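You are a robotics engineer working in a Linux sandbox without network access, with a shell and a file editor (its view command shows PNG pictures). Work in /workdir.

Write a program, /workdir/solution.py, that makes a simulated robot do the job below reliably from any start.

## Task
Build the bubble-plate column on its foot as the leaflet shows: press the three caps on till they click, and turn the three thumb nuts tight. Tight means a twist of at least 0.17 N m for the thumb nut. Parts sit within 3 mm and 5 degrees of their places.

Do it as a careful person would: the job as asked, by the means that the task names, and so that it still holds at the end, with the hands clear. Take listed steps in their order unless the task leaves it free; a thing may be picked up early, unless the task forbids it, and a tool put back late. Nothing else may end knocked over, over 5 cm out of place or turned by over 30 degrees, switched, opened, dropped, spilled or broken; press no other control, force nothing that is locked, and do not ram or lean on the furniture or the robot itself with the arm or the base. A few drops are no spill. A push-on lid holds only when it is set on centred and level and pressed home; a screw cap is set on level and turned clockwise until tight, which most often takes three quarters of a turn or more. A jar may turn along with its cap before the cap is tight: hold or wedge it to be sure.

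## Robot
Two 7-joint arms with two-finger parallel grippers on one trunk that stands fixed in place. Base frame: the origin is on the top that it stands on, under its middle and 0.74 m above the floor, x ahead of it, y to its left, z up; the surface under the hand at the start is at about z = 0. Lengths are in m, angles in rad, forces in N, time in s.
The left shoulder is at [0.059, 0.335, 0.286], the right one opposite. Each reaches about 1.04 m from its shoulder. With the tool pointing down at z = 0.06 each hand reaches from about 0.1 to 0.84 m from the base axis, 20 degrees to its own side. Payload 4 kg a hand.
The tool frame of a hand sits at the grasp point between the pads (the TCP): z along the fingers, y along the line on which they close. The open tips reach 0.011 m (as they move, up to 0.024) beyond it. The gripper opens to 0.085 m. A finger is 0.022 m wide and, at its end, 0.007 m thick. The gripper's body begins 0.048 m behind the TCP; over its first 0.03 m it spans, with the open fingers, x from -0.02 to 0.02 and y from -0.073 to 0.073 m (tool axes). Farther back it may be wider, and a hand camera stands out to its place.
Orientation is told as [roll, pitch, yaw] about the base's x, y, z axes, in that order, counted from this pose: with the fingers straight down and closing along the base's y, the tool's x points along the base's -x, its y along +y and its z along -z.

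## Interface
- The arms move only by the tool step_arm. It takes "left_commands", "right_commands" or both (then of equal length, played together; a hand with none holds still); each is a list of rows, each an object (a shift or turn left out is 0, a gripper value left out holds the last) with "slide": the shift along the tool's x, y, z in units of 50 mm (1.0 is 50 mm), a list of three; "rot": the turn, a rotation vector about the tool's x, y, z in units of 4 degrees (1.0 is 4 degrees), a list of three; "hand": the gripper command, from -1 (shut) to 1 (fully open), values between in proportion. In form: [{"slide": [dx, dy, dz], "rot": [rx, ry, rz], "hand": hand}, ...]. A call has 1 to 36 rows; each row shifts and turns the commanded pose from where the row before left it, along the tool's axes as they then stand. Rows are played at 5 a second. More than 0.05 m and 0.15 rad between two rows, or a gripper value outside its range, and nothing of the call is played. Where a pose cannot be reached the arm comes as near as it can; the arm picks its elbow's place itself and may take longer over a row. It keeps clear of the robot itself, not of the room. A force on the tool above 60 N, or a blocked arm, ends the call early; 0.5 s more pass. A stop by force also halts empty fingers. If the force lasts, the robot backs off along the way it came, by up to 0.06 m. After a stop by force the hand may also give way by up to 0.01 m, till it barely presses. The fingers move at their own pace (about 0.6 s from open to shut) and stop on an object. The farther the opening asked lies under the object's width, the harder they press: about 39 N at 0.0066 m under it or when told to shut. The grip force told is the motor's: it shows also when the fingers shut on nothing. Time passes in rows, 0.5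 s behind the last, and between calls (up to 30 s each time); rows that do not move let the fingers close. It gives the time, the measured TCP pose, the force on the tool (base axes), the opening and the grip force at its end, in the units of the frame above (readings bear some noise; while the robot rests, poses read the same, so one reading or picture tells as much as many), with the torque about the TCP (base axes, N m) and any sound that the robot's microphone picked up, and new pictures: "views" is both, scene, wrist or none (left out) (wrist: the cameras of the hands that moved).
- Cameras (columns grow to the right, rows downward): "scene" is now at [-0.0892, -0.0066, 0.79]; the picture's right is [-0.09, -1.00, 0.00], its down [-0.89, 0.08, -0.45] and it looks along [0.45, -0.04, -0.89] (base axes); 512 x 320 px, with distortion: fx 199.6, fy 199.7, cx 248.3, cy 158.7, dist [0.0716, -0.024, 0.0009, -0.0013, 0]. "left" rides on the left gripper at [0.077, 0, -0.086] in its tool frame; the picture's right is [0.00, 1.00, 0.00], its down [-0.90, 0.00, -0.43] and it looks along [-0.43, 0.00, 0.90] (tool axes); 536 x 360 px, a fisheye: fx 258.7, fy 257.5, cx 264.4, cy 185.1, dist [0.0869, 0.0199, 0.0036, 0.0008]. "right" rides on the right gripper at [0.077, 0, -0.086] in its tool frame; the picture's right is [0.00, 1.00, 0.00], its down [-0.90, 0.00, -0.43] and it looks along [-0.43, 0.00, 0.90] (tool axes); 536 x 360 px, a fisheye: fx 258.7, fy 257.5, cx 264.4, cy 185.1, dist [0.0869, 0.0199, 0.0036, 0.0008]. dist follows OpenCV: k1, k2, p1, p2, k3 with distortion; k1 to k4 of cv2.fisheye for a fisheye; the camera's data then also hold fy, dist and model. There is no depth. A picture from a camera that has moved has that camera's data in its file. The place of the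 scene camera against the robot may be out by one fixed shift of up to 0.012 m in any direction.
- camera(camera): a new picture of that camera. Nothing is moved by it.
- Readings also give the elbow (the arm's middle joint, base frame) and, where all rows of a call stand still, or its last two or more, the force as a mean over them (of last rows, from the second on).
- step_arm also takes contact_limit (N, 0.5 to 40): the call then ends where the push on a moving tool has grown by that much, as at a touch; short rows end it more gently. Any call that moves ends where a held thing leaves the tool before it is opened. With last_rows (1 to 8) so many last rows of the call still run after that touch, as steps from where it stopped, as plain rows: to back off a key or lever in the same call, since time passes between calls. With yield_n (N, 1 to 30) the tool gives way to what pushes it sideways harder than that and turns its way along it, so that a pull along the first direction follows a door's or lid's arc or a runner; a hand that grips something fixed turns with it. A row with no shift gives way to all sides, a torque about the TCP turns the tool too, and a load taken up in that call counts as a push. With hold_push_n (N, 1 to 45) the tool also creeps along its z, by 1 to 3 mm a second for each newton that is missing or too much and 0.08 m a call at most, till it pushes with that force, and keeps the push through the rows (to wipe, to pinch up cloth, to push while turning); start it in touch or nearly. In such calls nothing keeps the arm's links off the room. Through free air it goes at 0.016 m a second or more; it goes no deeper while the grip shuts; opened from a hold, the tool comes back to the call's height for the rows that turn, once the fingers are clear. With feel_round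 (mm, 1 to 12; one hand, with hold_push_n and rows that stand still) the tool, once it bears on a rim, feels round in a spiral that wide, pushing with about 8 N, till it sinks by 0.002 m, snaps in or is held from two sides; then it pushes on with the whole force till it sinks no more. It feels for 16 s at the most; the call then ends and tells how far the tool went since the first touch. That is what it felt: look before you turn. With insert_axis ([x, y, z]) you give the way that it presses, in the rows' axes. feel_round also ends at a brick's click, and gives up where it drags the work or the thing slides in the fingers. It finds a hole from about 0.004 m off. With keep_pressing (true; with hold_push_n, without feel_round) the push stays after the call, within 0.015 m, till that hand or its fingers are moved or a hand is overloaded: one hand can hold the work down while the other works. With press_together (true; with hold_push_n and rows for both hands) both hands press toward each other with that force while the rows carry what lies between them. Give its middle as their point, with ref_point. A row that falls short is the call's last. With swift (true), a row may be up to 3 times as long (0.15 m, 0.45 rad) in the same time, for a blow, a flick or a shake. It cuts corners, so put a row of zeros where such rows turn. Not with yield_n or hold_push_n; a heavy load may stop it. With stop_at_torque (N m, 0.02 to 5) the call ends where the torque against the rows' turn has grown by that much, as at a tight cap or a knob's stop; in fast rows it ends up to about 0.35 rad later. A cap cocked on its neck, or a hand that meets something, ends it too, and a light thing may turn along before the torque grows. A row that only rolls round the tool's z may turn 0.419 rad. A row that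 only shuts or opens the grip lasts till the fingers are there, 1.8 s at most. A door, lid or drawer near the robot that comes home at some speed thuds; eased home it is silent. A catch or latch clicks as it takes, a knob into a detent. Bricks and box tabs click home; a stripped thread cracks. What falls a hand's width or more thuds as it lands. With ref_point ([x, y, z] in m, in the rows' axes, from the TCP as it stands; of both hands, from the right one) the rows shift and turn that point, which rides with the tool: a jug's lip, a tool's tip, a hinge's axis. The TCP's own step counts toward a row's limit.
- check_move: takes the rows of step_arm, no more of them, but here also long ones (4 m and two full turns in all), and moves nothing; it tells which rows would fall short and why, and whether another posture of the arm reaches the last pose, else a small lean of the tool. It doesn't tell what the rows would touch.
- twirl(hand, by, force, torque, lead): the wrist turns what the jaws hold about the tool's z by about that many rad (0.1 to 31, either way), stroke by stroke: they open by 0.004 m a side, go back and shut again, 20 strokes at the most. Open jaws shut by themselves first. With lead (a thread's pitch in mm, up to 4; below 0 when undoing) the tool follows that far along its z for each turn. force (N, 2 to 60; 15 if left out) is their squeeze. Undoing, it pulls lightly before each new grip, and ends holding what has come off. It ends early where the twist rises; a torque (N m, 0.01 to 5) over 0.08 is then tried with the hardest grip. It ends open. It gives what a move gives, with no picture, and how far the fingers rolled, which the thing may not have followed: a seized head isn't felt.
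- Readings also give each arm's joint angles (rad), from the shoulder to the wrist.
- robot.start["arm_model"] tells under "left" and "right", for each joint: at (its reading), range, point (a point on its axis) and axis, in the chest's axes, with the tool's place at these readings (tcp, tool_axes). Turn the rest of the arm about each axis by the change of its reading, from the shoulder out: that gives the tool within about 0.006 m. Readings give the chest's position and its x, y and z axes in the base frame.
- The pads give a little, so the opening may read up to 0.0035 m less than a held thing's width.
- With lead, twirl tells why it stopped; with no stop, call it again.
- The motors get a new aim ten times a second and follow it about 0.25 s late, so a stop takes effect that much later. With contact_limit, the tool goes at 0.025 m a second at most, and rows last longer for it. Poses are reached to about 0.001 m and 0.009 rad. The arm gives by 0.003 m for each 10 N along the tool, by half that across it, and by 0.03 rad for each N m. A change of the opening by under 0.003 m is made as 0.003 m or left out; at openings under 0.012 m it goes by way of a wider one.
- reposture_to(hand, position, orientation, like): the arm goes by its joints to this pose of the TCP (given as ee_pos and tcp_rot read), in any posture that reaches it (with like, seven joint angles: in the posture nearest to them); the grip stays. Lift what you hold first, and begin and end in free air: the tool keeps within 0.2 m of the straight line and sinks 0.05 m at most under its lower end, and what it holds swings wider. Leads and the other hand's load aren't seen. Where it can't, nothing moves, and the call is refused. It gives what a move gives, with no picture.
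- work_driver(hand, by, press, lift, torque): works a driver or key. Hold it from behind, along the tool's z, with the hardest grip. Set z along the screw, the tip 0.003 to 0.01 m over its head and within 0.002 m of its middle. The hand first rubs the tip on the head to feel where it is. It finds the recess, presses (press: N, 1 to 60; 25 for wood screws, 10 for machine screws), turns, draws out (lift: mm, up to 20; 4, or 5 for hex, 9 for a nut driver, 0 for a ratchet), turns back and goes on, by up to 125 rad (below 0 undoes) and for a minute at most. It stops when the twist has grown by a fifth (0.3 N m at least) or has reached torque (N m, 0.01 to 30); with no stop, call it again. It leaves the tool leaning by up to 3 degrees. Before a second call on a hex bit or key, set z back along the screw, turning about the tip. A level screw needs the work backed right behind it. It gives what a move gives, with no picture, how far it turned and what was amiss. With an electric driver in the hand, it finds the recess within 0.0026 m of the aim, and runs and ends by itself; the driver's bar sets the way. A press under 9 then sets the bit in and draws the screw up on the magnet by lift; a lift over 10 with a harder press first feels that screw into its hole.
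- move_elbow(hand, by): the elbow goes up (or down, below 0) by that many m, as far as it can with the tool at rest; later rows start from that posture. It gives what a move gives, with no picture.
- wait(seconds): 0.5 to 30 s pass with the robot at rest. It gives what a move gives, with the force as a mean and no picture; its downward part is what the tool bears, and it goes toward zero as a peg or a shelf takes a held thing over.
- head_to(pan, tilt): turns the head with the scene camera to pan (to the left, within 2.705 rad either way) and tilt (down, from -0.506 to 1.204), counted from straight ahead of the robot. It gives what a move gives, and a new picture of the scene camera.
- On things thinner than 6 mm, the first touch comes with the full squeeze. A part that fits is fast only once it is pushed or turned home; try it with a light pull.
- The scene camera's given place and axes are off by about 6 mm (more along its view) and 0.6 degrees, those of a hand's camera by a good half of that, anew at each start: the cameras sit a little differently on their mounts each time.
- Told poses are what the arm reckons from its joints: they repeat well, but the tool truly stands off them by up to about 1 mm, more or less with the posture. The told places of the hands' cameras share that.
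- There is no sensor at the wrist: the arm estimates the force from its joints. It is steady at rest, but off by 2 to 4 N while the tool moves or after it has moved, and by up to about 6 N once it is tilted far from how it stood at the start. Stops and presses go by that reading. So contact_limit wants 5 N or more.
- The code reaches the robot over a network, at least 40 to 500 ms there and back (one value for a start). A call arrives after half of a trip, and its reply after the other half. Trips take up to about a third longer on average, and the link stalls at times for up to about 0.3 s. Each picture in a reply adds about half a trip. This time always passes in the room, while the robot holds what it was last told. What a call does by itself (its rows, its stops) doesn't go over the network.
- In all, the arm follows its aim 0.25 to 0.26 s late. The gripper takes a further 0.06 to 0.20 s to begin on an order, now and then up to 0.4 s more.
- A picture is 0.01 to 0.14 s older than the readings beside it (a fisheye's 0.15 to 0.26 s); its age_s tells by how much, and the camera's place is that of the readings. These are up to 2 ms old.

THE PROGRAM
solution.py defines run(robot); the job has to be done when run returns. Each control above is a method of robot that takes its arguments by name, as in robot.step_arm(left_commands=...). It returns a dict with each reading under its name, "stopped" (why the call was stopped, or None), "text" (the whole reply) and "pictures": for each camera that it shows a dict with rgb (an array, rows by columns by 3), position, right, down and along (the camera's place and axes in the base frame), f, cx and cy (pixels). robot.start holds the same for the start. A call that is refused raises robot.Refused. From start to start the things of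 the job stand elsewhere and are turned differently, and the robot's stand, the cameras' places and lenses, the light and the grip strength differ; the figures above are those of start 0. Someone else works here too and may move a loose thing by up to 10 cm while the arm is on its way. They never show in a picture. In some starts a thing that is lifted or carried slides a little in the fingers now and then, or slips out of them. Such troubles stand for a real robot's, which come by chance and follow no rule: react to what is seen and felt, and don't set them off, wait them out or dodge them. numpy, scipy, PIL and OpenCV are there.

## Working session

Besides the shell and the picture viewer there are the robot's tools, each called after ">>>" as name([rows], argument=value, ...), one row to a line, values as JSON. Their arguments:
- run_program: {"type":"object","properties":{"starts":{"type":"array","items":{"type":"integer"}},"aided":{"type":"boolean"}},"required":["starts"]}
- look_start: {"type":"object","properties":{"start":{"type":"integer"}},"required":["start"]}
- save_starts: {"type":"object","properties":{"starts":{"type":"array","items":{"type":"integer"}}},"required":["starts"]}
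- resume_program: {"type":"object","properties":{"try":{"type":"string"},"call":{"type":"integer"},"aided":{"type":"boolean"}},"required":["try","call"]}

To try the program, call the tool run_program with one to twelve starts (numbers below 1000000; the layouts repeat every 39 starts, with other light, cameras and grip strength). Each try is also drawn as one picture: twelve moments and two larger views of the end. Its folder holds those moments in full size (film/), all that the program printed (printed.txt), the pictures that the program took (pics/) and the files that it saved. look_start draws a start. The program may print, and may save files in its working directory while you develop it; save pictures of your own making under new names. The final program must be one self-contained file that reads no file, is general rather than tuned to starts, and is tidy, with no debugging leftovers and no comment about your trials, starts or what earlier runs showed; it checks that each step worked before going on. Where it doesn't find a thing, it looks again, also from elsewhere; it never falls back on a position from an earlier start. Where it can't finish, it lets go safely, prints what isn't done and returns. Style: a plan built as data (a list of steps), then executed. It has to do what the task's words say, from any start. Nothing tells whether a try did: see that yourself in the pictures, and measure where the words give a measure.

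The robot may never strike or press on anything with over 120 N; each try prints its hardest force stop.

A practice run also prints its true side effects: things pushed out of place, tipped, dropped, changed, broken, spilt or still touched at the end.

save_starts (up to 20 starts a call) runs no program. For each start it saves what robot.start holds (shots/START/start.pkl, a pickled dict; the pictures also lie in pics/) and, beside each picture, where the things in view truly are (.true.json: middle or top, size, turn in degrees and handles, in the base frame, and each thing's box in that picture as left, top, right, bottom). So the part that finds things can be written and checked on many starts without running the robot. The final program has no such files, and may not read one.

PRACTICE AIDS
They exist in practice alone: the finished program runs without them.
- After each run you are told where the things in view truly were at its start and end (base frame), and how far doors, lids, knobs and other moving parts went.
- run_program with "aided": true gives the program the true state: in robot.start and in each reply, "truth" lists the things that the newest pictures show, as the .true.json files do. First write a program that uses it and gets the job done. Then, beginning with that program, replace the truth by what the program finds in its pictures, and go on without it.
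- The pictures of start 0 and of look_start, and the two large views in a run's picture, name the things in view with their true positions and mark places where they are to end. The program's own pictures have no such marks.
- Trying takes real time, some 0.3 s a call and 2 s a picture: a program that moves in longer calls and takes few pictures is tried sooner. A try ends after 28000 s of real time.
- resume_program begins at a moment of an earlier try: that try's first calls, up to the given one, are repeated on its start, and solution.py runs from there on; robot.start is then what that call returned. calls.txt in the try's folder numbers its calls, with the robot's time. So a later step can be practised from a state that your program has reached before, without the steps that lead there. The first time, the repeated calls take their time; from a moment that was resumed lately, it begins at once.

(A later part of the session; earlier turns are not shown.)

```bash
cd /workdir && cat src/e_find.py src/f_room.py
```

```text
# ---------------------------------------------------------------- finding things

SURE, LIKELY = 0.42, 0.25
GREEN_TO_WARM = {"copper": 0.065, "brass": 0.245, "red": -0.15}
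RESTING = np.array([20 * MM, 20 * MM, 0.7 * MM, 0.5 * DEG, 0.5 * DEG, 0])
LEANING = np.array([20 * MM, 20 * MM, 10 * MM, 10 * DEG, 10 * DEG, 0])
TURNING = np.array([0, 0, 0, 0, 0, 10 * DEG])


def likeness(tint, colour):
    """From 0 to 1, how well these tints go with that material."""
    warm, green = tint[..., 0], tint[..., 1]
    if colour == "clear":
        return np.clip((green - 0.1 * warm) / 0.02, 0, 1) * np.clip((0.35 - warm) / 0.1, 0, 1)
    ratio = green / np.maximum(warm, 0.1)
    return np.clip((warm - 0.15) / 0.25, 0, 1) / (1 + ((ratio - GREEN_TO_WARM[colour]) / 0.09) ** 4)


class Chart:
    """A part of the mat from above: the mean tint that the views show on a level just over it."""
    PITCH, COARSE, LEVEL = 2 * MM, 4, 12 * MM

    def __init__(self, views, table, low, high, screens=()):
        nodes = ground(low, high, self.PITCH * self.COARSE, self.LEVEL)
        self.points = self.spread(nodes)
        total, count = np.zeros(self.points.shape[:2] + (2,), np.float32), 0
        self.least = np.full(self.points.shape[:2], np.inf, np.float32)
        for view in views:
            pixels = view.project(nodes)
            seen = view.shows(nodes, pixels)
            for screen in screens:
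                seen[seen] = ~screen.hides(nodes[seen], view.eye)
            seen, tint = self.spread(seen) > 0.99, sample(view.tint, self.spread(pixels))
            total, count = total + tint * seen[..., None], count + seen
            self.least = np.where(seen, np.minimum(self.least, tint[..., 0]), self.least)
        self.known = (count >= 2) & (table.margin(self.points) > 0.035)
        self.tint = (total / np.maximum(count, 1)[..., None] * self.known[..., None]).astype(np.float32)
        self.solid = self.known & (self.least > 0.1) & (self.tint[..., 0] > 0.22)
        self.open = self.known.copy()

    def spread(self, coarse):
        return cv2.resize(coarse.astype(np.float32), None, fx=self.COARSE, fy=self.COARSE)

    def cells(self, points):
        """The row and the column of each point, and whether it is on the chart."""
        cells = np.round((points - self.points[2, 2])[:, 1::-1] / self.PITCH).astype(int) + 2
        return cells, ((cells >= 0) & (cells < self.known.shape)).all(1)

    def knows(self, points):
        cells, on = self.cells(points)
        on[on] = self.known[tuple(cells[on].T)]
        return on

    def footprint(self, points, margin):
        cells, on = self.cells(points)
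        empty = np.ones(self.known.shape, np.uint8)
        empty[tuple(cells[on].T)] = 0
        return cv2.distanceTransform(empty, cv2.DIST_L2, 5) * self.PITCH <= margin

    def explain(self, thing, margin=6 * MM):
        self.open &= ~self.footprint(np.vstack([thing.skin, thing.middle]), margin)

    def stencil(self, feature, inside, outside):
        kernel = (inside / inside.sum() - outside / outside.sum()).astype(np.float32)
        return cv2.filter2D(feature.astype(np.float32), -1, kernel, borderType=cv2.BORDER_CONSTANT)

    def offsets(self, reach):
        steps = np.arange(-int(reach / self.PITCH), int(reach / self.PITCH) + 1) * self.PITCH
        return np.meshgrid(steps, steps)

    def seeds(self, shape, count):
        """The places that look most like a round patch of this shape's colour and size."""
        outer = shape.rims[:, 2].max()
        radius = np.hypot(*self.offsets(outer + 0.016))
        inside = (radius < outer) & (radius > (0.7 * outer if shape is GASKET else -1))
        response = self.stencil(likeness(self.tint, shape.colour) * self.open, inside, radius > outer + 0.008)
        peaks = (response == ndimage.maximum_filter(response, int(outer / self.PITCH))) & (response > 0.12) & self.known
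        return self.points[peaks][np.argsort(-response[peaks])[:count]] * [1, 1, 0]

    def blobs(self, depth=1.5 * PITCH):
        """The places of each patch that is not mat and that no known thing explains, from this deep within it."""
        solid = self.solid & self.open
        solid = solid if depth < 0.02 else ndimage.binary_fill_holes(solid)
        deep = cv2.distanceTransform(solid.astype(np.uint8), cv2.DIST_L2, 5) * self.PITCH >= depth
        labels, count = ndimage.label(ndimage.binary_dilation(deep))
        blobs = [self.points[labels == label] * [1, 1, 0] for label in range(1, count + 1)]
        return [blob for blob in blobs if len(blob) >= 7]


def find_leaflet(chart, table):
    """The leaflet stands by the wall: its lower edge is the one long straight border of the mat there."""
    x, y = chart.offsets(0.24)
    near_wall, best = table.to_wall(chart.points) < 0.36, (0.3, None)
    for yaw in yaw_of(table.frame) + np.arange(-30, 31, 1.5) * DEG:
        back, aside = x * np.cos(yaw) + y * np.sin(yaw), np.abs(y * np.cos(yaw) - x * np.sin(yaw))
        inside = (back > 0) & (back < 0.03) & (aside < 0.207)
        response = chart.stencil(chart.solid, inside, (back > -0.025) & (back < 0.03) & (aside < 0.235) & ~inside)
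        cell = np.unravel_index((response * near_wall).argmax(), response.shape)
        if response[cell] > best[0]:
            best = response[cell], Thing(LEAFLET, pose(chart.points[cell] * [1, 1, 0]) @ spin(yaw) @ pose([0.092, 0, 0]))
    return best[1]


def best_views(views, point, count=6, others=()):
    def shows(view):
        return view.shows(point[None], view.project(point[None]))[0] and not any(
            thing.hides(point[None], view.eye)[0] for thing in others)

    return sorted(filter(shows, views), key=lambda view: ((view.eye - point) ** 2).sum() / abs(view.eye - point)[2])[:count]


def disc(radius, pitch):
    shifts = ground((-radius, -radius), (radius + 1e-6, radius + 1e-6), pitch).reshape(-1, 3)
    return shifts[np.hypot(*shifts[:, :2].T) <= radius]


def slid(thing, views, shifts, others=()):
    """The thing after the best of these shifts, with that shift's score as its support."""
    scores = scan(thing, views, shifts, others)
    return Thing(thing.shape, shifted(thing.pose, shifts[scores.argmax()]), scores.max())


def turned(thing, views, others=()):
    """The thing after the turn about its own axis that suits the views best."""
    poses = [thing.pose @ spin(angle) for angle in np.arange(0, thing.shape.period, 2.5 * DEG)]
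    return Thing(thing.shape, max(poses, key=lambda T: scan(Thing(thing.shape, T), views, np.zeros((1, 3)), others)[0]))


def credit(thing, views, others=()):
    """The thing's support, marked down where the views show another colour on it."""
    points = apply(thing.pose, 0.9 * thing.shape.skin[::len(thing.shape.skin) // 150 + 1] + 0.1 * thing.shape.middle)
    tints = []
    for view in views:
        pixels = view.project(points)
        seen = view.shows(points, pixels)
        for other in others:
            seen[seen] = ~other.hides(points[seen], view.eye)
        tints.append(sample(view.tint, pixels[None])[0][seen])
    tints = np.vstack([np.zeros((0, 2)), *tints])
    return thing.support * (0.3 + 0.7 * likeness(np.median(tints, axis=0), thing.shape.colour)) if len(tints) else 0.0


def resting(shape, spot, kind, level=0.0, yaw=0.0):
    """A shape with its middle over the spot: upright, upside down or on its side."""
    rotation = spin(yaw) @ pose(rotation=rot([0, {"upright": 0, "lying": TURN / 4, "inverted": TURN / 2}[kind], 0]))
    skin = apply(rotation, shape.skin)
    return Thing(shape, shifted(rotation, [*(spot - apply(rotation, shape.middle))[:2], level - skin[:, 2].min()]))


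def fitted(guesses, views, shifts, others):
    """The best of these guesses after sliding, turning and refining them."""
    found = []
    for thing in sorted((slid(guess, views, shifts, others) for guess in guesses), key=lambda thing: -thing.support)[:3]:
        leeway = leeway_of(thing)
        thing = refine(thing, views, leeway, others, (5, 3, 2, 1.5) if thing.shape.radius > 0.02 else (2, 1.5))
        found.append(thing)
    thing = max(found, key=lambda thing: thing.support)
    if thing.shape.period:
        thing = refine(turned(thing, views[:3], others), views, leeway_of(thing) + TURNING, others, (2.5, 1.5))
    return Thing(thing.shape, thing.pose, credit(thing, views, others))


def leeway_of(thing):
    if thing.shape.radius > 0.05:
        return LEANING
    return RESTING if abs(thing.pose[2, 2]) > 0.98 else RESTING * [1, 1, 3, 10, 10, 1] + TURNING


def around(spot, things):
    return [thing for thing in things if apart(thing.pose, spot) < thing.shape.radius + 0.11 and thing.shape is not TRUNK]


def find_foot(chart, views):
    """Places where the foot's ring may be, the likeliest first."""
    found = []
    for blob in chart.blobs(0.046):
        spot = blob.mean(0)
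        rings = [slid(Thing(RING, pose(spot)), [view], blob - spot) for view in best_views(views, spot + 0.048 * UP, 3)]
        found += [Thing(RING, ring.pose, ring.support + np.mean([other.support * (apart(other.pose, ring.pose) < 0.012)
                                                                 for other in rings])) for ring in rings]
    found.sort(key=lambda ring: -ring.support)
    note("    foot", *(f"{np.round(t.pose[:2, 3] / MM)} {t.support:.2f}" for t in found[:5]))  #D
    return [ring for i, ring in enumerate(found) if all(apart(ring.pose, better.pose) > 0.03 for better in found[:i])]


def calibrate(arm, foot, views, leeway):
    """Fits the arm's camera and the foot together; the views are from all round, which tells the two apart."""
    equations = [[[1 / leeway, 0, 0, 0, 0], [0, 1 / leeway, 0, 0, 0], [0, 0, 250, 0, 0], [0, 0, 0, 250, 0]]]
    for view in views:
        ring = slid(Thing(RING, foot.pose), [view], disc(0.018, MM))
        seen_off = np.c_[np.eye(2), -view.camera()[:2, :2], (ring.pose - foot.pose)[:2, 3]]
        equations.append(seen_off * 500 * (ring.support > 0.3))
    equations = np.vstack(equations)
    shift = np.linalg.lstsq(equations[:, :4], equations[:, 4])[0]
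    arm.camera_fix = arm.camera_fix + np.r_[shift[2:], np.zeros(7)]
    foot = Thing(foot.shape, shifted(foot.pose, [*shift[:2], 0]))
    leeway = np.array([leeway, leeway, 1 * MM, 0.1 * DEG, 0.1 * DEG, 2 * DEG])
    if foot.shape is RING:
        foot = refine(foot, views, leeway, reaches=(6, 4, 2.5), arm=arm)
        foot = turned(Thing(FOOT, foot.pose), views[:3])
    return refine(foot, views, leeway, reaches=(4, 2.5, 1.5, 1.5), arm=arm)


def find_large(shape, chart, views, things):
    found = []
    for seed in chart.seeds(shape, 3):
        others = around(seed, things)
        guesses = [resting(shape, seed, "upright", level) for level in ((0, 0.009, 0.018) if shape is PLATE else (0,))]
        if shape is PLATE:
            guesses += [Thing(shape, pose(seed + 0.016 * UP, rot(polar(13 * DEG, k * TURN / 8)))) for k in range(8)]
        found.append(fitted(guesses, best_views(views, seed + shape.height * UP, 6, others), disc(0.018, 1.5 * MM), others))
        note("    large", shape.name, tell(found[-1].pose), round(found[-1].support, 2))  #D
        if found[-1].support > SURE:
            break
    return found


def find_small(shapes, blob, views, things, levels=(0.0,), any_way_up=False):
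    """Each of these shapes as it would best fit into the blob."""
    spot = blob.mean(0)
    others = around(spot, things)
    near = best_views(views, spot + (max(levels) + 0.025) * UP, 6, others)
    shifts = (blob[:, None] - spot + [[0, 0, 0], [MM, MM, 0]]).reshape(-1, 3)
    found = [fitted([resting(shape, spot, "upright", level) for level in levels], near, shifts, others) for shape in shapes]
    for shape in shapes if any_way_up else ():
        found.append(fitted([resting(shape, spot, "inverted", levels[0])], near, shifts, others))
        lying = [resting(shape, spot, "lying", levels[0], yaw) for yaw in np.arange(0, TURN, 12 * DEG)]
        found.append(fitted(lying, near[:4], shifts[::2], others))
    note("    blob", np.round(spot[:2] / MM), len(blob), *(f"{t.shape.name}/{tilt_of(t.pose) / DEG:.0f}/{t.pose[2, 3] / MM:.0f} {t.support:.2f}" for t in found))  #D
    return found


# ---------------------------------------------------------------- moving about

class Room:
    """What one arm must keep clear of just now: points with a radius each, the wall and the table."""
    AMPLE = 0.03

    def __init__(self, arm, table, points, other):
        self.arm, self.table = arm, table
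        hand = other.pose[:3, 3] - np.linspace(0.02, WRIST, 7)[:, None] * other.pose[:3, 2]
        links = other.links(np.array(other.reading("elbow")), hand[-1])
        self.points = np.vstack([points, hand, links])
        self.radii = np.r_[np.zeros(len(points)), [0.06, 0.1, 0.1, 0.1, 0.06, 0.06, 0.06], [LINK_RADIUS] * len(links)]
        self.tall = (self.points[:, 2] > 0.1) & (np.hypot(*(self.points - arm.shoulder)[:, :2].T) > 0.06)

    @cached_property
    def tree(self):
        return cKDTree(self.points[self.radii == 0])

    def gap(self, T, width):
        """The least room round the hand and the arm at this pose, up to ample."""
        local = apply(inverse(T), self.points)
        near = (np.abs(local - [0.02, 0, -0.165]) < (self.radii + self.AMPLE)[:, None] + [0.08, 0.075, 0.195]).all(1)
        corners, links = apply(T, hand_corners(width)), self.arm.links(*self.arm.joints(T))
        return min((gaps(local[near], hand_boxes(width)) - self.radii[near]).min(initial=self.AMPLE),
                   (cdist(links, self.points[self.tall]) - self.radii[self.tall]).min() - LINK_RADIUS - 0.01,
                   self.table.to_wall(corners).min() - 0.025,
                   self.table.to_wall(links).min() - LINK_RADIUS - 0.025)

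    def free(self, T, width, load=None):
        """The same, counting the table top and what the hand holds."""
        least = min(self.gap(T, width), apply(T, hand_corners(width))[:, 2].min())
        if load is not None:
            skin = apply(T @ load.pose, load.shape.skin[::len(load.shape.skin) // 300 + 1])
            least = min(least, skin[:, 2].min(), self.tree.query(skin, distance_upper_bound=self.AMPLE)[0].min())
        return least

    def route(self, goal, width):
        """Legs of a way to the goal: up, round the shoulder and down, no higher than it takes to keep clear."""
        arm = self.arm
        a, b = arm.present_posture(), arm.posture(goal)
        wanted = min(0.022, *(self.free(T, width, arm.load) - 2 * MM for T in (arm.aim, goal)))
        best, most = None, min(wanted, 4 * MM)
        for detour, height in itertools.product(range(4), (0, 0.1, 0.14, 0.18, 0.22, 0.27, 0.32, 0.38)):
            up, over = arm.raised(a, height), arm.raised(b, height)
            clear = np.r_[0.4, (a[1] + b[1]) / 4, max(up[2], over[2])]
            between = [[], [np.r_[over[:3], up[3:]]], [np.r_[up[:3], over[3:]]],
                       [np.r_[clear, up[3:]], np.r_[clear, over[3:]]]][detour]
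            stations = [a, up, *between, over, b]
            legs = [arm.sweep(p, q) for p, q in zip(stations, stations[1:]) if not np.allclose(p, q)] or [[goal]]
            least = wanted
            for T in itertools.chain(*legs):
                least = min(least, self.free(T, width, arm.load)) if arm.strain(T) < 1.04 else -1
                if least < most:
                    break
            else:
                best, most = legs, least
                if least >= wanted:
                    break
        return best

    def travel(self, goal, width=None):
        arm = self.arm
        legs = self.route(goal, max(arm.width, width or 0))
        if legs is None:
            raise Trouble(f"there is no clear way for the {arm.name} arm")
        arm.parked = False
        for leg in legs:
            stopped = arm.follow(leg, 0.025 if arm.load else 0.04, width)
            if stopped:
                raise Trouble(f"the {arm.name} arm was {stopped}")
            arm.raise_elbow()
        arm.settle(goal)

    def look_pose(self, target, eye, yaw=None, period=TURN, haste=1.0):
        """The handiest tool pose that has the camera at the eye and the target in full view, with its cost."""
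        arm, choices = self.arm, []
        heading, roll = np.arctan2(*(eye - arm.shoulder)[1::-1]), arm.present_posture()[3]
        for lean, turn in itertools.product(np.array([0, 15, -15, 30, -30, 45]) * DEG, np.arange(0, TURN, 15 * DEG)):
            R = rot(polar(lean, heading - 90 * DEG)) @ (spin(turn) @ DOWN)[:3, :3]
            T = pose(eye - R @ CAMERA_MOUNT[:3, 3], R)
            x, y, z = apply(inverse(T @ CAMERA_MOUNT), target)
            aside, down = np.arctan2(x, z), np.arctan2(y, z)
            if abs(aside) < 36 * DEG and -31 * DEG < down < 1 * DEG and arm.strain(T) < 0.95:
                cost = 2 * abs(lean) + 3 * (down + 14 * DEG) ** 2 + aside ** 2 + arm.strain(T) ** 4
                cost += 0.15 * haste * abs(arm.posture(T)[3] - roll) + (0 if yaw is None else abs(wrap(turn - yaw, period)))
                choices.append((cost, T))
        choices.sort(key=lambda choice: choice[0])
        return next(((cost, T) for cost, T in choices if self.free(T, FULL_OPEN) > 0.018), (np.inf, None))
```

```bash
cd /workdir && cat src/g_world.py src/z_debug.py tools/lib.py tools/build.py tools/tab.py /tmp/body.py; ls runs; ls shots/0 shots/0/pics
```

```text
# ---------------------------------------------------------------- what the robot knows

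class World:
    def __init__(self, robot):
        self.robot = robot
        readings = dict(robot.start)
        self.arms = [Arm(robot, name, readings) for name in ("left", "right")]
        self.table = None
        self.fixtures = [Thing(TRUNK, pose())]
        self.column, self.loose = [], []
        self.clutter = np.zeros((0, 3))

    def other(self, arm):
        return self.arms[arm is self.arms[0]]

    def room(self, arm, but=()):
        things = [thing.skin for thing in self.fixtures + self.column + self.loose if thing not in but]
        return Room(arm, self.table, np.vstack([self.clutter, *things]), self.other(arm))

    def travel(self, arm, goal, width=None):
        self.park(self.other(arm))
        self.room(arm).travel(goal, width)

    def park(self, arm):
        """Takes the arm out to its own side, as far as the wall allows."""
        if arm.parked:
            return
        room = self.room(arm)
        places = [arm.from_posture([0.29, arm.side * heading * DEG, 0.38, np.pi, 0, 0]) for heading in range(70, -40, -10)]
        room.travel(next((T for T in places if room.free(T, FULL_OPEN) > 0.02), places[-1]))
        arm.parked = True

    def look(self, arm, target, eye, **wishes):
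        """A view of the target from the eye, or None if the arm cannot put its camera there."""
        self.park(self.other(arm))
        room = self.room(arm)
        _, T = room.look_pose(target, eye, **wishes)
        if T is None or room.route(T, FULL_OPEN) is None:
            return None
        room.travel(T, FULL_OPEN)
        return arm.picture()

    def find_table(self):
        for pan, tilt in ((0, 1.05), (0.4, 1.15), (-0.4, 1.15)):
            self.table = find_table(View(self.robot.head_to(pan=pan, tilt=tilt)["pictures"]["scene"]))
            if self.table is not None:
                return
        raise Trouble("the mat is not to be seen")

    def survey(self, offset=0.0):
        """Views of the whole mat from above the leaflet's height, each by the arm that has it easier."""
        rows = np.linspace(0.48, -0.48, 9) + offset
        spots = [apply(self.table.frame, np.array([-back, row, 0]))
                 for back, order in ((0.27, 1), (0.5, -1)) for row in rows[::order]]
        wishes = {"yaw": yaw_of(self.table.frame) + 90 * DEG, "period": TURN / 2}
        for arm in self.arms:
            self.park(arm)
        rooms = [self.room(arm) for arm in self.arms]
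        chosen = [min(rooms, key=lambda room: room.look_pose(spot, spot + 0.405 * UP, haste=0, **wishes)[0]).arm
                  for spot in spots]
        views = [self.look(arm, spot, spot + 0.405 * UP, **wishes)
                 for arm in self.arms for spot, by in zip(spots, chosen) if by is arm]
        return [view for view in views if view is not None]

    def chart(self, views, spot=None, reach=0.0):
        corners = apply(self.table.frame, ground((-0.8, -0.6), (0.01, 0.61), 0.4).reshape(-1, 3))
        low, high = (corners.min(0), corners.max(0)) if spot is None else (spot - reach, spot + reach)
        chart = Chart(views, self.table, low, high, self.fixtures[1:])
        for thing in self.fixtures + self.column[:1]:
            chart.explain(thing, 0.008 if thing.shape is FOOT else 0.014)
        return chart

    def find_fixtures(self, views):
        leaflet = find_leaflet(self.chart(views), self.table)
        if leaflet is None:
            raise Trouble("the leaflet is not to be seen")
        note("leaflet", tell(leaflet.pose))  #D
        self.fixtures.append(leaflet)

    def circle_foot(self, arm, foot):
        """Close views of the foot, with the hand turned differently for each."""
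        heading = np.arctan2(*(foot.pose[:3, 3] - arm.shoulder)[1::-1])
        stations = [(45, 0.22, 0.25, 0), (100, 0.31, 0.1, 0.45), (150, 0.21, 0.3, -0.25),
                    (205, 0.21, 0.2, 0.25), (260, 0.31, 0.35, -0.45), (315, 0.22, 0.25, 0)]
        ring, views = foot.pose[:3, 3] + 0.048 * UP, []
        for roll, height, ahead, aside in stations[::1 if arm.present_posture()[3] < np.pi else -1]:
            yaw = heading + roll * DEG
            views.append(self.look(arm, ring, ring + height * apply(spin(yaw), np.array([-ahead, aside, 1])), yaw=yaw))
        return [view for view in views if view is not None]

    def find_foot(self, views):
        """Finds the foot, and calibrates each hand's camera on it."""
        for foot in find_foot(self.chart(views), views)[:3]:
            self.clutter = circle(foot.pose[:3, 3] + FOOT.height * UP, ROD_CIRCLE * MM, 5 * MM)[0]
            for arm in sorted(self.arms, key=lambda arm: abs(apart(arm.shoulder, foot.pose) - 0.48)):
                close = self.circle_foot(arm, foot)
                far = best_views([view for view in views if view.arm is arm], foot.pose[:3, 3] + 0.048 * UP, 4)
                fit = calibrate(arm, foot, close + far, 1 * MM if self.column else 20 * MM)
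                note("calibrated", arm.name, len(close), len(far), tell(fit.pose), round(fit.support, 2), np.round(arm.camera_fix * np.r_[[1e3] * 7, 1, 1], 1))  #D
                if fit.support < SURE:
                    arm.camera_fix = np.zeros(9)
                    if len(close) >= 3 and not self.column:
                        break
                elif len(close) >= 3:
                    arm.foot, foot = fit.pose, fit
                    self.column = [fit]
            if self.column:
                self.clutter = np.zeros((0, 3))
                return
        raise Trouble("the foot is not to be seen")

    def missing(self):
        known = self.column + self.loose + [arm.load for arm in self.arms if arm.load]
        return [shape for shape, count in PARTS.items() if sum(thing.shape is shape for thing in known) < count]

    def things(self, but=None):
        return [thing for thing in self.fixtures + self.column + self.loose if thing is not but]

    def admit(self, chart, found, least):
        """Takes the best of these finds for the parts that are missing; tells whether it took any."""
        before = len(self.loose)
        for thing in sorted(found, key=lambda thing: -thing.support):
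            taken = any(np.linalg.norm(thing.middle - other.middle) < 0.018 for other in self.loose[before:])
            if thing.support > least and thing.shape in self.missing() and not taken:
                self.loose.append(thing)
                chart.explain(thing)
                note("  found", thing.shape.name, tell(thing.pose), round(thing.support, 2))  #D
        return len(self.loose) > before

    def update(self, views, spot=None, reach=0.0):
        """Brings what is known of the loose things up to date, on the whole mat or round a spot."""
        chart = self.chart(views, spot, reach)
        for thing in list(self.loose):
            if chart.knows(thing.middle[None])[0]:
                others = around(thing.middle, self.things(thing))
                again = fitted([thing], best_views(views, thing.middle + thing.shape.middle, 6, others), disc(4 * MM, MM), others)
                note("  again", thing.shape.name, tell(again.pose), round(again.support, 2))  #D
                if again.support < LIKELY:
                    self.loose.remove(thing)
                    continue
                thing.pose, thing.support = again.pose, again.support
            chart.explain(thing)
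        for shape in self.missing():
            if shape.radius > 0.02:
                self.admit(chart, find_large(shape, chart, views, self.things()), LIKELY)
        for thorough in (False, True, True):
            shapes, found = [shape for shape in self.missing() if shape.radius < 0.02], []
            for blob in chart.blobs() if shapes else ():
                if len(blob) < 200:
                    found += find_small(shapes, blob, views, self.things(), any_way_up=thorough)
                elif thorough and len(blob) < 2500:
                    found += find_small(shapes, blob, views, self.things(), (0.0, 0.018))
            if thorough and shapes and len(self.column) == 1 and chart.knows(self.column[0].middle[None])[0]:
                found += find_small(shapes, self.column[0].pose[:3, 3] + disc(0.028, 2 * MM), views, self.things(), (0.008,))
            if not self.admit(chart, found, LIKELY if thorough else SURE) and thorough:
                break
        self.map_clutter(chart, views)

    def map_clutter(self, chart, views):
        """Whatever else stands on the mat: each unexplained place is taken to be as tall as the views allow."""
        base = np.vstack([np.zeros((0, 3)), *chart.blobs()])[::2]
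        stacks = [self.clutter[~chart.knows(self.clutter)], base + 0.018 * UP]
        for height in (0.03, 0.045, 0.06):
            for view in views if len(base) else ():
                points = base + height * UP
                pixels = view.project(points)
                base = base[~view.shows(points, pixels) | (sample(view.tint, pixels[None])[0, :, 0] > 0.1)]
                if len(base) == 0:
                    break
            stacks.append(base + height * UP)
        self.clutter = np.vstack(stacks)

    def take_stock(self):
        self.find_table()
        views = self.survey()
        self.find_fixtures(views)
        self.find_foot(views)
        self.update(views)


import pickle, time  #D
LOG = open("log.txt", "a", buffering=1) if not __name__.startswith("sol_") else None  #D
SHOTS, TRUTH = [], []  #D
def note(*words):  #D
    print(*words, file=LOG)  #D
def tell(T):  #D
    return f"{np.round(T[:3, 3] / MM, 1)} yaw {yaw_of(T) / DEG:.1f} tilt {tilt_of(T) / DEG:.1f}"  #D
def trace(arm, control, arguments, reply):  #D
    if control == "wait" and not reply.get("heard") and arguments["seconds"] == 0.5: return  #D
    extra = {k: v for k, v in reply.items() if not k.startswith(("left", "right", "chest", "head pan", "time_s", "text", "pictures", "truth", "stopped"))}  #D
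    opts = " ".join(f"{k[0] if k.endswith('commands') else k}={len(v) if k.endswith('commands') else v}" for k, v in arguments.items())  #D
    note(f"      [{reply['time_s']:.0f}] {control} {opts} p {tell(arm.pose @ DOWN)} F {arm.reading('contact_force')} w {arm.width} q {np.round(arm.reading('joint angles'), 1)}", (reply["stopped"] or "")[:110], extra or "")  #D
def trace_view(arm, picture):  #D
    packed = dict(picture, rgb=cv2.imencode(".png", picture["rgb"])[1])  #D
    pickle.dump(dict(pic=packed, hand=arm.name, tool=arm.pose, width=arm.width, fix=arm.camera_fix, truth=list(TRUTH)), open(f"v{len(SHOTS):03d}.pkl", "wb"))  #D
    note(f"      picture v{len(SHOTS):03d} {arm.name}")  #D
    SHOTS.append(0)  #D
def spy(robot):  #D
    class Spy:  #D
        def __getattr__(self, name):  #D
            return getattr(robot, name)  #D
        def camera(self, **arguments):  #D
            reply = robot.camera(**arguments)  #D
            TRUTH[:] = reply.get("truth", [])  #D
            return reply  #D
    return Spy()  #D
import os; os.environ['OMP_NUM_THREADS']='1'; os.environ['OPENBLAS_NUM_THREADS']='1'
import sys,pickle,time,glob; sys.path.insert(0,'/workdir/tools')
import build
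open('/tmp/sol_%d.py'%os.getpid(),'w').write(build.source()); sys.path.insert(0,'/tmp')
S=__import__('sol_%d'%os.getpid()); globals().update({k:v for k,v in vars(S).items() if not k.startswith('__')})
np.set_printoptions(precision=4,suppress=True,linewidth=200); cv2.setNumThreads(1)
def load(f): return pickle.load(open(f,'rb'))
def tile(ims,n):
    ims=list(ims)
    while len(ims)%n: ims.append(ims[0]*0)
    return np.vstack([np.hstack(ims[i:i+n]) for i in range(0,len(ims),n)])
def save(im,name='a'): cv2.imwrite(f'/workdir/v/{name}.png',np.ascontiguousarray(np.clip(im,0,255).astype(np.uint8)[...,::-1]))
class FakeArm:
    def __init__(s,n): s.name=n; s.camera_fix=np.zeros(9)
def survey(f):
    d=load(f if f.endswith('pkl') else f'/workdir/runs/{f}/survey.pkl'); A={n:FakeArm(n) for n in ('left','right')}
    return [View(v['pic'],A[v['hand']],v['tool'],v['width']) for v in d['views']],d['truth'],A,d
NAMES={'bubble plate':'PLATE','overflow pipe':'PIPE','sight glass':'GLASS','red gasket':'GASKET','brass flange':'FLANGE','bubble cap':'CAP','thumb nut':'NUT','leaflet':'LEAFLET'}
def overlay(view,things,others=(),size=400,pad=10,col=(0,255,0)):
    o=[outline(t,view,[x for x in list(things)+list(others) if x is not t]) for t in things]
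    px=np.vstack([x[1] for x in o]); nr=np.vstack([x[2] for x in o])
    if len(px)==0: return np.zeros((size,size,3),np.uint8)
    c=(px.min(0)+px.max(0))/2; z=size/(np.ptp(px,axis=0).max()+2*pad)
    M=np.array([[z,0,size/2-z*c[0]],[0,z,size/2-z*c[1]]]); im=cv2.warpAffine(view.lens['rgb'],M,(size,size),flags=cv2.INTER_CUBIC)
    off,ok=nearest_edges(view,px,nr,1.5)
    for p,f,k in zip(px,off,ok):
        q=p*z+M[:,2]; cv2.circle(im,(int(q[0]*16),int(q[1]*16)),18,col if k and abs(f)<0.6 else (255,0,255),-1,cv2.LINE_AA,4)
    return im[::-1,::-1]
def shots(run,first=0,last=999,A=None):
    A=A or {n:FakeArm(n) for n in ('left','right')}; V=[]; T=[]
    for f in sorted(glob.glob(f'/workdir/runs/{run}/v[0-9]*.pkl'))[first:last]:
        d=load(f); p=dict(d['pic']); p['rgb']=cv2.imdecode(p['rgb'],1)
        v=View(p,A[d['hand']],d['tool'],d['width']); v.truth=d['truth']; v.fix=d['fix']; V.append(v)
        for t in d['truth']:
            if not any(u['name']==t['name'] and np.allclose(u['centre'],t['centre'],atol=3e-3) for u in T): T.append(t)
    return V,T,A
def table_of(run): return Table(*load(f'/workdir/runs/{run}/table.pkl'))
def fl(im): return np.ascontiguousarray(im.transpose(1,0,*range(2,im.ndim))[::-1,::-1])
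import sys,glob,os
def source(debug=True,extra=(),skip=()):
    s=''
    for f in sorted(glob.glob('/workdir/src/*.py')):
        if os.path.basename(f)[0] in skip: continue
        s+=open(f).read()
    for f in extra: s+='\n\n'+open(f).read()
    if not debug:
        s='\n'.join(l for l in s.split('\n') if not l.rstrip().endswith('#D')).rstrip()+'\n'
    return s
if __name__=='__main__':
    a=sys.argv[1:]
    open('/workdir/solution.py','w').write(source('--final' not in a,[x for x in a if x.endswith('.py')]))
import json,glob,pickle,numpy as np
def things(s):
    T=[]
    for c in ('scene','left','right'):
        for t in json.load(open(f'/workdir/shots/{s}/pics/000_{c}.true.json'))['things']:
            if not any(u['name']==t['name'] and np.allclose(u['centre'],t['centre'],atol=2e-3) for u in T): T.append(t)
    return T
if __name__=='__main__':
  for s in range(20):
    print('---',s)
    for t in sorted(things(s),key=lambda t:t['name']):
        print('  ',t['name'],t['centre'],t['size'],t['yaw'],t['tilt'],t['foot_top_z'], {k:v for k,v in t.items() if k not in ('name','centre','size','yaw','tilt','foot_top_z','box')} or '')
def run(robot):
    w=World(spy(robot))
    t0=time.process_time()
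    try:
        w.take_stock()
    except Trouble as e: print(e)
    pickle.dump((w.table.frame,w.table.depth,w.table.length),open('table.pkl','wb'))
    print('missing',[s.name for s in w.missing()],round(time.process_time()-t0,1))
002_start1
004_start0
005_start25
006_start25
007_start25
008_start25
009_start25
010_start25
011_start25
012_start25
013_start25
014_start25
015_start25
016_start25
017_start25
018_start25
019_start25
020_start25
021_start25
022_start25
023_start1
023_start6
024_start1
024_start35
025_start1
025_start35
025_start9
026_start0
026_start11
026_start14
026_start21
026_start36
026_start7
shots/0:
pics
start.pkl

shots/0/pics:
000_left.json
000_left.png
000_left.true.json
000_right.json
000_right.png
000_right.true.json
000_scene.json
000_scene.png
000_scene.true.json
```

```bash
cd /workdir && ls runs/026_start0 runs/026_start0/film | head -80; grep -v "step_arm\|picture" runs/026_start0/log.txt | cut -c1-220 | head -60; tail -3 runs/026_start0/calls.txt | cut -c1-200; cat tools/xb.py | head -90
```

```text
runs/026_start0:
calls.txt
film
film.png
log.txt
pics
printed.txt
solution.py
table.pkl
v000.pkl
v001.pkl
v002.pkl
v003.pkl
v004.pkl
v005.pkl
v006.pkl
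v007.pkl
v008.pkl
v009.pkl
v010.pkl
v011.pkl
v012.pkl
v013.pkl
v014.pkl
v015.pkl
v016.pkl
v017.pkl
v018.pkl
v019.pkl
v020.pkl
v021.pkl
v022.pkl
v023.pkl
v024.pkl
v025.pkl
v026.pkl
v027.pkl
v028.pkl
v029.pkl

runs/026_start0/film:
00_0s.png
01_9s.png
02_27s.png
03_40s.png
04_61s.png
05_72s.png
06_95s.png
07_107s.png
08_130s.png
09_146s.png
10_178s.png
11_189s.png
      [52] move_elbow hand=left by=0.25 p [ 291.6 -188.9  319.2] yaw 90.5 tilt 0.1 F [-0.5, -0.4, -1.0] w 0.0853 q [ 1.1  0.7 -0.1  0.9  0.1  1.6  0.4]  
      [109] move_elbow hand=right by=0.25 p [290.4  17.8 319. ] yaw -90.2 tilt 0.2 F [0.0, -1.2, 0.6] w 0.0853 q [ 0.6  0.3 -0.5  1.5  0.2  1.4  0.4]  
leaflet [651.   97.6   0. ] yaw -1.5 tilt 0.0
    foot [339.  98.] 1.31 [339. 100.] 1.25 [345.  98.] 1.13 [437. 288.] 0.90 [443. 280.] 0.78
      [125] move_elbow hand=right by=0.25 p [362.5  86.1 182.2] yaw 0.0 tilt 0.1 F [-0.6, -1.7, 1.0] w 0.0853 q [ 0.7  0.6 -0.4  1.4  0.2  1.1  2. ]  
      [148] move_elbow hand=right by=0.25 p [330.1 118.  182.1] yaw 105.1 tilt 0.1 F [0.4, -0.9, 3.6] w 0.0853 q [ 1.3  0.6  0.5  1.4 -0.3  1.1 -2.1]  
calibrated right 6 3 [340.   99.7  -1.2] yaw 0.0 tilt 0.1 0.72 [ 1.3 -3.3  2.4  3.5 -4.2  2.9  2.2 -0.7 -1.6]
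calibrated left 6 4 [340.2 100.2  -1.3] yaw 0.1 tilt 0.1 0.7 [ 3.9  0.6  3.8  7.3 -0.8 -0.   0.5 -0.1 -1.6]
    large plate [438.9 277.1  15.4] yaw 35.6 tilt 15.7 0.71
  found plate [438.9 277.1  15.4] yaw 35.6 tilt 15.7 0.71
    large flange [ 385.6 -153.6   -0.4] yaw 47.4 tilt 0.5 0.66
  found flange [ 385.6 -153.6   -0.4] yaw 47.4 tilt 0.5 0.66
    large gasket [ 3.235e+02 -3.591e+02 -3.000e-01] yaw -0.0 tilt 0.1 0.85
  found gasket [ 3.235e+02 -3.591e+02 -3.000e-01] yaw -0.0 tilt 0.1 0.85
    large glass [ 160.2 -124.1   -0.4] yaw -0.0 tilt 0.6 0.58
  found glass [ 160.2 -124.1   -0.4] yaw -0.0 tilt 0.6 0.58
    blob [  -5. -354.] 185 nut/0/0 0.07 cap/0/-0 0.13 pipe/0/0 0.15
    blob [ 482. -279.] 149 nut/0/-0 0.73 cap/0/-0 0.12 pipe/0/-0 0.10
    blob [319. -14.] 138 nut/0/-0 0.74 cap/0/0 0.12 pipe/0/0 0.11
    blob [484. 128.] 138 nut/0/-1 0.79 cap/0/0 0.13 pipe/0/-0 0.11
    blob [182. 137.] 96 nut/0/0 0.10 cap/0/-0 0.59 pipe/0/-0 0.29
    blob [236. 223.] 95 nut/0/0 0.12 cap/0/0 0.66 pipe/0/0 0.26
    blob [287. 248.] 95 nut/0/0 0.09 cap/0/0 0.64 pipe/0/-0 0.32
    blob [ -7. 337.] 69 nut/0/-0 0.04 cap/0/-0 0.16 pipe/0/-0 0.19
  found nut [483.2 127.5  -0.7] yaw -0.0 tilt 0.0 0.79
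  found nut [ 3.189e+02 -1.370e+01 -3.000e-01] yaw 0.0 tilt 0.0 0.74
  found nut [ 4.818e+02 -2.795e+02 -2.000e-01] yaw 0.0 tilt 0.0 0.73
  found cap [235.4 222.5   0. ] yaw -0.0 tilt 0.0 0.66
  found cap [2.870e+02 2.479e+02 1.000e-01] yaw 0.0 tilt 0.1 0.64
  found cap [182.  136.8  -0. ] yaw -0.0 tilt 0.1 0.59
    blob [  -5. -354.] 185 pipe/0/0 0.15 pipe/180/48 0.15 pipe/91/8 0.16
    blob [370. 288.] 250 pipe/0/0 0.21
    blob [725. 330.] 295 pipe/0/0 0.05
    blob [ -7. 337.] 69 pipe/0/-0 0.19 pipe/180/48 0.18 pipe/92/10 0.14
    blob [380. 420.] 776 pipe/0/18 0.19
    blob [340. 100.] 613 pipe/0/8 0.51
  found pipe [365.   99.7   8.2] yaw 0.0 tilt 0.3 0.51
106 187.6 s step_arm
107 188.9 s wait
108 189.1 s camera
import numpy as np, cv2, pickle
from scipy.spatial.transform import Rotation as Rot
np.set_printoptions(precision=4,suppress=True,linewidth=200)
R0=np.diag([-1.,1.,-1.])
def rpy(r): return Rot.from_euler('xyz',r).as_matrix()@R0
def Rz(a): return Rot.from_euler('z',a,degrees=True).as_matrix()
def pol(r,a): return r*np.array([np.cos(np.radians(a)),np.sin(np.radians(a))])
def tip(w): return 0.011+np.sqrt(0.0575**2-(0.037-(0.0853-w)/2)**2)-0.044
def hc(w): return float(np.clip(w/0.0851*2-1,-1,1))
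class A:
    def __init__(s,robot,h):
        s.r=robot; s.h=h; s.last=robot.start; s.sync()
        s.sh=np.array([0.059,0.335 if h=='left' else -0.335])
    def pose(s): return np.array(s.last[s.h+'_ee_pos']),rpy(s.last[s.h+'_tcp_rot'])
    def yaw(s): return np.degrees(s.last[s.h+'_tcp_rot'][2])
    def sync(s): s.p,s.R=s.pose()
    def psi(s,p): d=p[:2]-s.sh; return np.degrees(np.arctan2(d[1],d[0]))
    def rep(s,tag,full=False):
        L=s.last;h=s.h
        print(tag,'t',L['time_s'],'p',(np.array(L[h+'_ee_pos'])*1000).round(1),'rot',np.degrees(L[h+'_tcp_rot']).round(1),'F',L[h+'_contact_force'],'q',np.round(L[h+'_joint angles'],2),'w',L[h+'_grip_width'],'g',L[h+'_grasp_force'],'stop',L['stopped'])
        if full or L['stopped'] or any(not k.startswith(('left','right','chest','head pan','time_s','text','pictures','truth','stopped')) for k in L):
            print('    ',{k:v for k,v in L.items() if not k.startswith(('left','right','chest','head pan','time_s','text','pictures','truth','stopped'))})
    def step(s,rows,**k):
        for i in range(0,len(rows),36):
            s.last=s.r.step_arm(**{s.h+'_commands':rows[i:i+36]},**k)
            if s.last['stopped']: break
        return s.last
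    def go(s,p,yaw=None,step=0.04,w=None,tag='go',**k):
        p=np.array(p,float); y0=np.degrees(Rot.from_matrix(s.R@R0).as_euler('xyz')[2])
        rows=[]
        if yaw is None: yaw=y0
        e=180+np.degrees(s.last[s.h+'_joint angles'][6])*(1 if s.h=='right' else -1); r0=(y0-s.psi(s.p)-e+180)%360-180+e; r1=(yaw-s.psi(p))%360
        n=max(1,int(np.ceil(max(np.linalg.norm(p-s.p)/step,(abs(r1-r0)+abs(s.psi(p)-s.psi(s.p)))/5))))
        p0=s.p
        for i in range(1,n+1):
            q=p0+(p-p0)*i/n; Q=Rz(s.psi(q)+r0+(r1-r0)*i/n)@R0
            row={'slide':(s.R.T@(q-s.p)/0.05).tolist(),'rot':(Rot.from_matrix(s.R.T@Q).as_rotvec()/np.radians(4)).tolist()}
            if w is not None: row['hand']=hc(w)
            rows.append(row); s.p,s.R=q,Q
        s.step(rows,**k)
        if s.last['stopped'] or 'hold_push_n' in k or 'yield_n' in k: s.sync()
        s.rep(tag,bool(k))
    def fine(s,p,yaw=None):
        p=np.array(p,float); s.go(p,yaw)
        for i in range(4):
            s.last=s.r.wait(seconds=0.5); e=p-s.pose()[0]
            if np.linalg.norm(e[:2])<0.00035 and abs(e[2])<0.0006: break
            s.go(s.p+e*0.8,tag='  fine')
        s.p=p
    def free(s): s.last=s.r.wait(seconds=0.5); s.sync()
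    def up(s,d,step=0.02,**k): s.go(s.p+[0,0,d],step=step,tag='up',**k)
    def grip(s,w):
        s.step([{'hand':hc(w)}]); s.rep('grip')
    def press(s,f,n=5,**k):
        s.step([{}]*n,hold_push_n=f,**k); s.sync(); s.rep('press',True)
    def wait(s): s.last=s.r.wait(seconds=0.5); s.rep('wait')
    def shot(s,name):
        s.last=s.r.wait(seconds=0.5); r=s.r.camera(camera=s.h); p=r['pictures'][s.h]
        pickle.dump({'pic':p,'truth':r.get('truth'),'pose':s.pose(),'last':{k:v for k,v in s.last.items() if k!='pictures'}},open(name+'.pkl','wb'))
        s.truth=r.get('truth') or []
        for t in s.truth:
            if np.linalg.norm(np.array(t['centre'][:2])-s.p[:2])<0.1: print('    T',t['name'],t['centre'],t['yaw'],t['tilt'],t['foot_top_z'])
CAMP=np.array([0.077,0,-0.086])
CAMR=np.array([[0,1,0],[-0.9025,0,-0.4307],[-0.4307,0,0.9025]]).T
def unit(v): v=np.array(v,float); return v/np.linalg.norm(v)
def goR(s,p,R):
    rv=Rot.from_matrix(s.R.T@R).as_rotvec(); n=max(1,int(np.ceil(max(np.linalg.norm(p-s.p)/0.04,np.linalg.norm(rv)/0.13)))); out=[]
    for i in range(n):
        Ri=s.R@Rot.from_rotvec(rv*i/n).as_matrix()
        out.append({'slide':(Ri.T@(p-s.p)/n/0.05).tolist(),'rot':(rv/n/np.radians(4)).tolist()})
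    s.step(out); s.p,s.R=np.array(p,float),R; s.rep('goR')
def look(s,eye,target,up_hint=(0,0,1)):
    z=unit(np.array(target)-eye); y=unit(np.array(up_hint)-z*(z@np.array(up_hint))); x=np.cross(y,z)
    R=np.array([x,y,z]).T@CAMR.T
    goR(s,np.array(eye)-R@CAMP,R)
```

View /workdir/start0/pics/000_scene.png

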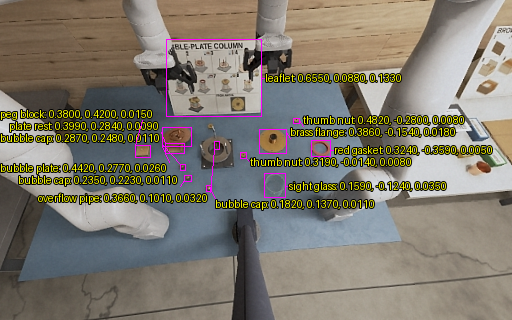

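```bash
cd /workdir && for r in 018 020 022; do echo "== $r"; tail -n +91 runs/${r}_start25/solution.py | tail -32 | cut -c1-200; cut -c1-330 runs/${r}_start25/printed.txt | grep -v "^  fine\|^go\|^up" | head -24; done
```

```text
== 018
    Q=Rz(yaw)@R0@Rot.from_euler('y',-12,degrees=True).as_matrix(); print(Q[:,2])
    p=np.array([*c,0.011])-Q[:,2]*(tip(w)-0.006)
    goR(R,p+[0,0,0.05],Q); R.shot('m0'); goR(R,p,Q); R.grip(0); goR(R,p+[0,0,0.2],Q); R.shot('m1')
    t=F+pol(0.054,120); p=np.array([*t,0.139+0.011])-Q[:,2]*(tip(w)-0.006)
    goR(R,p+[0,0,0.04],Q); goR(R,p,Q); R.shot('m2')
    R.step([{'slide':(Q.T@[0,0,-0.001]/0.05).tolist()}]*12,contact_limit=5); R.sync(); R.rep('down'); R.shot('m3')
    R.grip(0.04); goR(R,p+[0,0,0.04],Q); R.free(); goR(R,np.array([*t,0.2]),Rz(180)@R0); R.shot('m4')
    R.go([*t,0.133+0.005+tip(w)],step=0.01,contact_limit=6)
    tw(R,2*np.pi*4.6,'c')
twirl t 485.3 p [313.1 -46.7 158.6] rot [-0.5 -0.2 -0.1] F [-0.5, -1.0, 1.8] M [0.07, -0.21, -0.12] w 0.0355 g 0.0 stop None
     {'fingers rolled': 16.755, 'strokes': 6}
    T bubble plate [0.34, 0.0, 0.057] -90.0 0 [0.048, 0.067]
    T overflow pipe [0.34, 0.001, 0.057] -176.0 0 [0.033, 0.081]
    T sight glass [0.34, 0.0, 0.086] -169.0 0 [0.051, 0.121]
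    T brass flange [0.34, 0.0, 0.142] 30.0 0 [0.124, 0.16]
    T bubble cap [0.35, 0.018, 0.062] -62.0 0 [0.051, 0.073]
    T bubble cap [0.35, -0.017, 0.062] -41.0 0 [0.051, 0.073]
    T bubble cap [0.32, 0.0, 0.062] -158.0 0 [0.051, 0.073]
    T thumb nut [0.313, -0.047, 0.139] 9.0 0 [0.131, 0.147]
     {}
grip t 495.5 p [ 335.5 -136.8   42.6] rot [  0.2  -0.1 -42.7] F [-0.2, -0.8, 1.4] M [0.15, -0.12, -0.09] w 0.0 g 22.9 stop None
    T bubble plate [0.34, 0.0, 0.057] -90.0 0 [0.048, 0.067]
    T overflow pipe [0.34, 0.001, 0.057] -176.0 0 [0.033, 0.081]
    T sight glass [0.34, 0.0, 0.086] -169.0 0 [0.051, 0.121]
    T brass flange [0.34, 0.0, 0.142] 30.0 0 [0.124, 0.16]
    T bubble cap [0.35, 0.018, 0.062] -62.0 0 [0.051, 0.073]
    T bubble cap [0.35, -0.017, 0.062] -41.0 0 [0.051, 0.073]
    T bubble cap [0.32, 0.0, 0.062] -158.0 0 [0.051, 0.073]
    T thumb nut [0.313, -0.047, 0.139] 9.0 0 [0.131, 0.147]
     {}
    T bubble plate [0.34, 0.0, 0.057] -90.0 0 [0.048, 0.067]
    T overflow pipe [0.34, 0.001, 0.057] -176.0 0 [0.033, 0.081]
    T sight glass [0.34, 0.0, 0.086] -169.0 0 [0.051, 0.121]
== 020
    R.go([*t,0.22],yaw); R.go([*t,0.139+0.005+tip(w)]); R.shot('n2')
    R.up(-0.012,step=0.001,contact_limit=5); R.shot('n3')
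    tw(R,2*np.pi*4.6,'b'); R.up(0.08); R.free(); R.go(R.p,230); R.last=robot.move_elbow(hand='right',by=0.2); R.rep('elbow',True)
    c=np.array([0.241,-0.428]); yaw=153
    R.go([*c,0.25],yaw,w=0.045)
    Q=Rz(yaw)@R0@Rot.from_euler('y',-12,degrees=True).as_matrix(); print(Q[:,2])
    p=np.array([*c,0.011])-Q[:,2]*(tip(w)-0.006)
    goR(R,p+[0,0,0.05],Q); R.shot('m0'); goR(R,p,Q); R.grip(0); goR(R,p+[0,0,0.2],Q); R.shot('m1')
    t=F+pol(0.054,120); p=np.array([*t,0.139+0.011])-Q[:,2]*(tip(w)-0.006)
    goR(R,p+[0,0,0.04],Q); goR(R,p,Q); R.shot('m2')
    R.step([{'slide':(Q.T@[0,0,-0.001]/0.05).tolist()}]*12,contact_limit=5); R.sync(); R.rep('down'); R.shot('m3')
    R.grip(0.04); goR(R,p+[0,0,0.04],Q); R.free(); goR(R,np.array([*t,0.2]),Rz(180)@R0); R.shot('m4')
    R.go([*t,0.133+0.005+tip(w)],step=0.01,contact_limit=6)
    tw(R,2*np.pi*4.6,'c')
elbow t 553.4 p [312.5 -46.6 235.9] rot [   0.2    0.  -129.9] F [-1.6, -0.8, -0.4] q [ 1.18  0.25  0.42  1.83 -0.11  1.08  0.16] w 0.0355 g 0.0 stop None
     {}
    T thumb nut [0.401, -0.402, 0.008] -123.0 0 [0.0, 0.016]
    T thumb nut [0.401, -0.402, 0.008] -123.0 0 [0.0, 0.016]
    T thumb nut [0.401, -0.402, 0.008] -123.0 0 [0.0, 0.016]
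    T thumb nut [0.355, -0.338, 0.008] -122.0 0 [0.0, 0.016]
     {}
grip t 569.2 p [ 354.3 -338.2   29.1] rot [ -0.1  -0.1 179.9] F [0.0, -1.1, 1.6] q [ 0.3   0.58  0.45  2.36 -0.8   0.35  0.85] w 0.0236 g 42.0 stop None
    T bubble plate [0.34, 0.0, 0.057] -90.0 0 [0.048, 0.067]
    T overflow pipe [0.34, 0.001, 0.057] -176.0 0 [0.033, 0.081]
    T sight glass [0.34, 0.0, 0.086] -169.0 0 [0.051, 0.121]
    T brass flange [0.34, 0.0, 0.142] 30.0 0 [0.124, 0.16]
    T bubble cap [0.35, 0.018, 0.062] -62.0 0 [0.051, 0.073]
    T bubble cap [0.35, -0.017, 0.062] -41.0 0 [0.051, 0.073]
    T bubble cap [0.32, 0.0, 0.062] -158.0 0 [0.051, 0.073]
    T thumb nut [0.395, -0.001, 0.147] -122.0 0 [0.139, 0.155]
     {}
    T bubble plate [0.34, 0.0, 0.057] -90.0 0 [0.048, 0.067]
    T overflow pipe [0.34, 0.001, 0.057] -176.0 0 [0.033, 0.081]
    T sight glass [0.34, 0.0, 0.086] -169.0 0 [0.051, 0.121]
    T brass flange [0.34, 0.0, 0.142] 30.0 0 [0.124, 0.16]
    T bubble cap [0.35, 0.018, 0.062] -62.0 0 [0.051, 0.073]
    T bubble cap [0.35, -0.017, 0.062] -41.0 0 [0.051, 0.073]
    T bubble cap [0.32, 0.0, 0.062] -158.0 0 [0.051, 0.073]
== 022
        R.step([{'rot':[0,0,0.5]}]); print('free',np.degrees(R.last['right_tcp_rot'][2]).round(1),R.last['right_moment'])
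    R.grip(0)
    for i in range(14):
        R.step([{'rot':[0,0,0.5]},{},{}]); print('turn',np.degrees(R.last['right_tcp_rot'][2]).round(1),R.last['right_moment'],R.last['right_contact_force'],R.last.get('heard')); nuts(R)
     {}
twirl t 1182.9 p [313.   46.8 156. ] rot [  0.2  -0.2 -60.9] F [0.0, -1.5, 0.2] q [ 0.71  0.54 -0.4   1.7   0.26  0.95  0.87] w 0.0359 g 0.1 stop the twist at the wrist rose to the torque asked for
     {'fingers rolled': 0.017, 'strokes': 2}
     {}
twirl t 1200.3 p [312.8 -46.3 157.3] rot [  0.3  -0.1 -66.6] F [0.1, -1.5, 0.7] q [ 0.54  0.39 -0.4   1.95  0.21  0.84  0.93] w 0.0369 g 0.0 stop the twist at the wrist rose to the torque asked for
     {'fingers rolled': 0.035, 'strokes': 2}
     {}
twirl t 1217.2 p [393.8   1.  156.5] rot [ -0.2   0.2 -71.9] F [-1.1, -1.8, 0.0] q [ 0.55  0.56 -0.35  1.64  0.22  0.97  0.92] w 0.0355 g 0.0 stop the twist at the wrist rose to the torque asked for
     {'fingers rolled': 0.017, 'strokes': 2}
    T bubble plate [0.34, 0.0, 0.057] -90.0 0 [0.048, 0.067]
    T overflow pipe [0.34, 0.001, 0.057] -176.0 0 [0.033, 0.081]
    T sight glass [0.34, 0.0, 0.085] -169.0 0 [0.05, 0.121]
    T brass flange [0.34, 0.0, 0.141] 30.0 0 [0.123, 0.159]
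    T bubble cap [0.35, 0.018, 0.062] -62.0 0 [0.051, 0.073]
    T bubble cap [0.35, -0.017, 0.062] -41.0 0 [0.051, 0.073]
    T bubble cap [0.32, 0.0, 0.062] -158.0 0 [0.051, 0.073]
    T thumb nut [0.313, 0.047, 0.135] -77.0 0 [0.127, 0.143]
    T thumb nut [0.313, -0.047, 0.135] -127.0 0 [0.127, 0.143]
    T thumb nut [0.394, 0.0, 0.135] -160.0 0 [0.127, 0.143]
     {}
twirl t 1238.5 p [313.3  46.6 156.7] rot [   0.    -0.1 -113. ] F [-0.3, -0.9, -1.0] q [ 0.85  0.52 -0.19  1.7   0.12  0.94  0.09] w 0.0369 g 0.1 stop the twist at the wrist rose to the torque asked for
     {'fingers rolled': 0.785, 'strokes': 2}
     {}
twirl t 1257.4 p [312.9 -46.9 156.5] rot [  0.1   0.2 -67.9] F [-1.7, -1.7, -1.0] q [ 0.55  0.39 -0.38  1.95  0.19  0.83  0.93] w 0.0369 g 0.0 stop the twist at the wrist rose to the torque asked for
```

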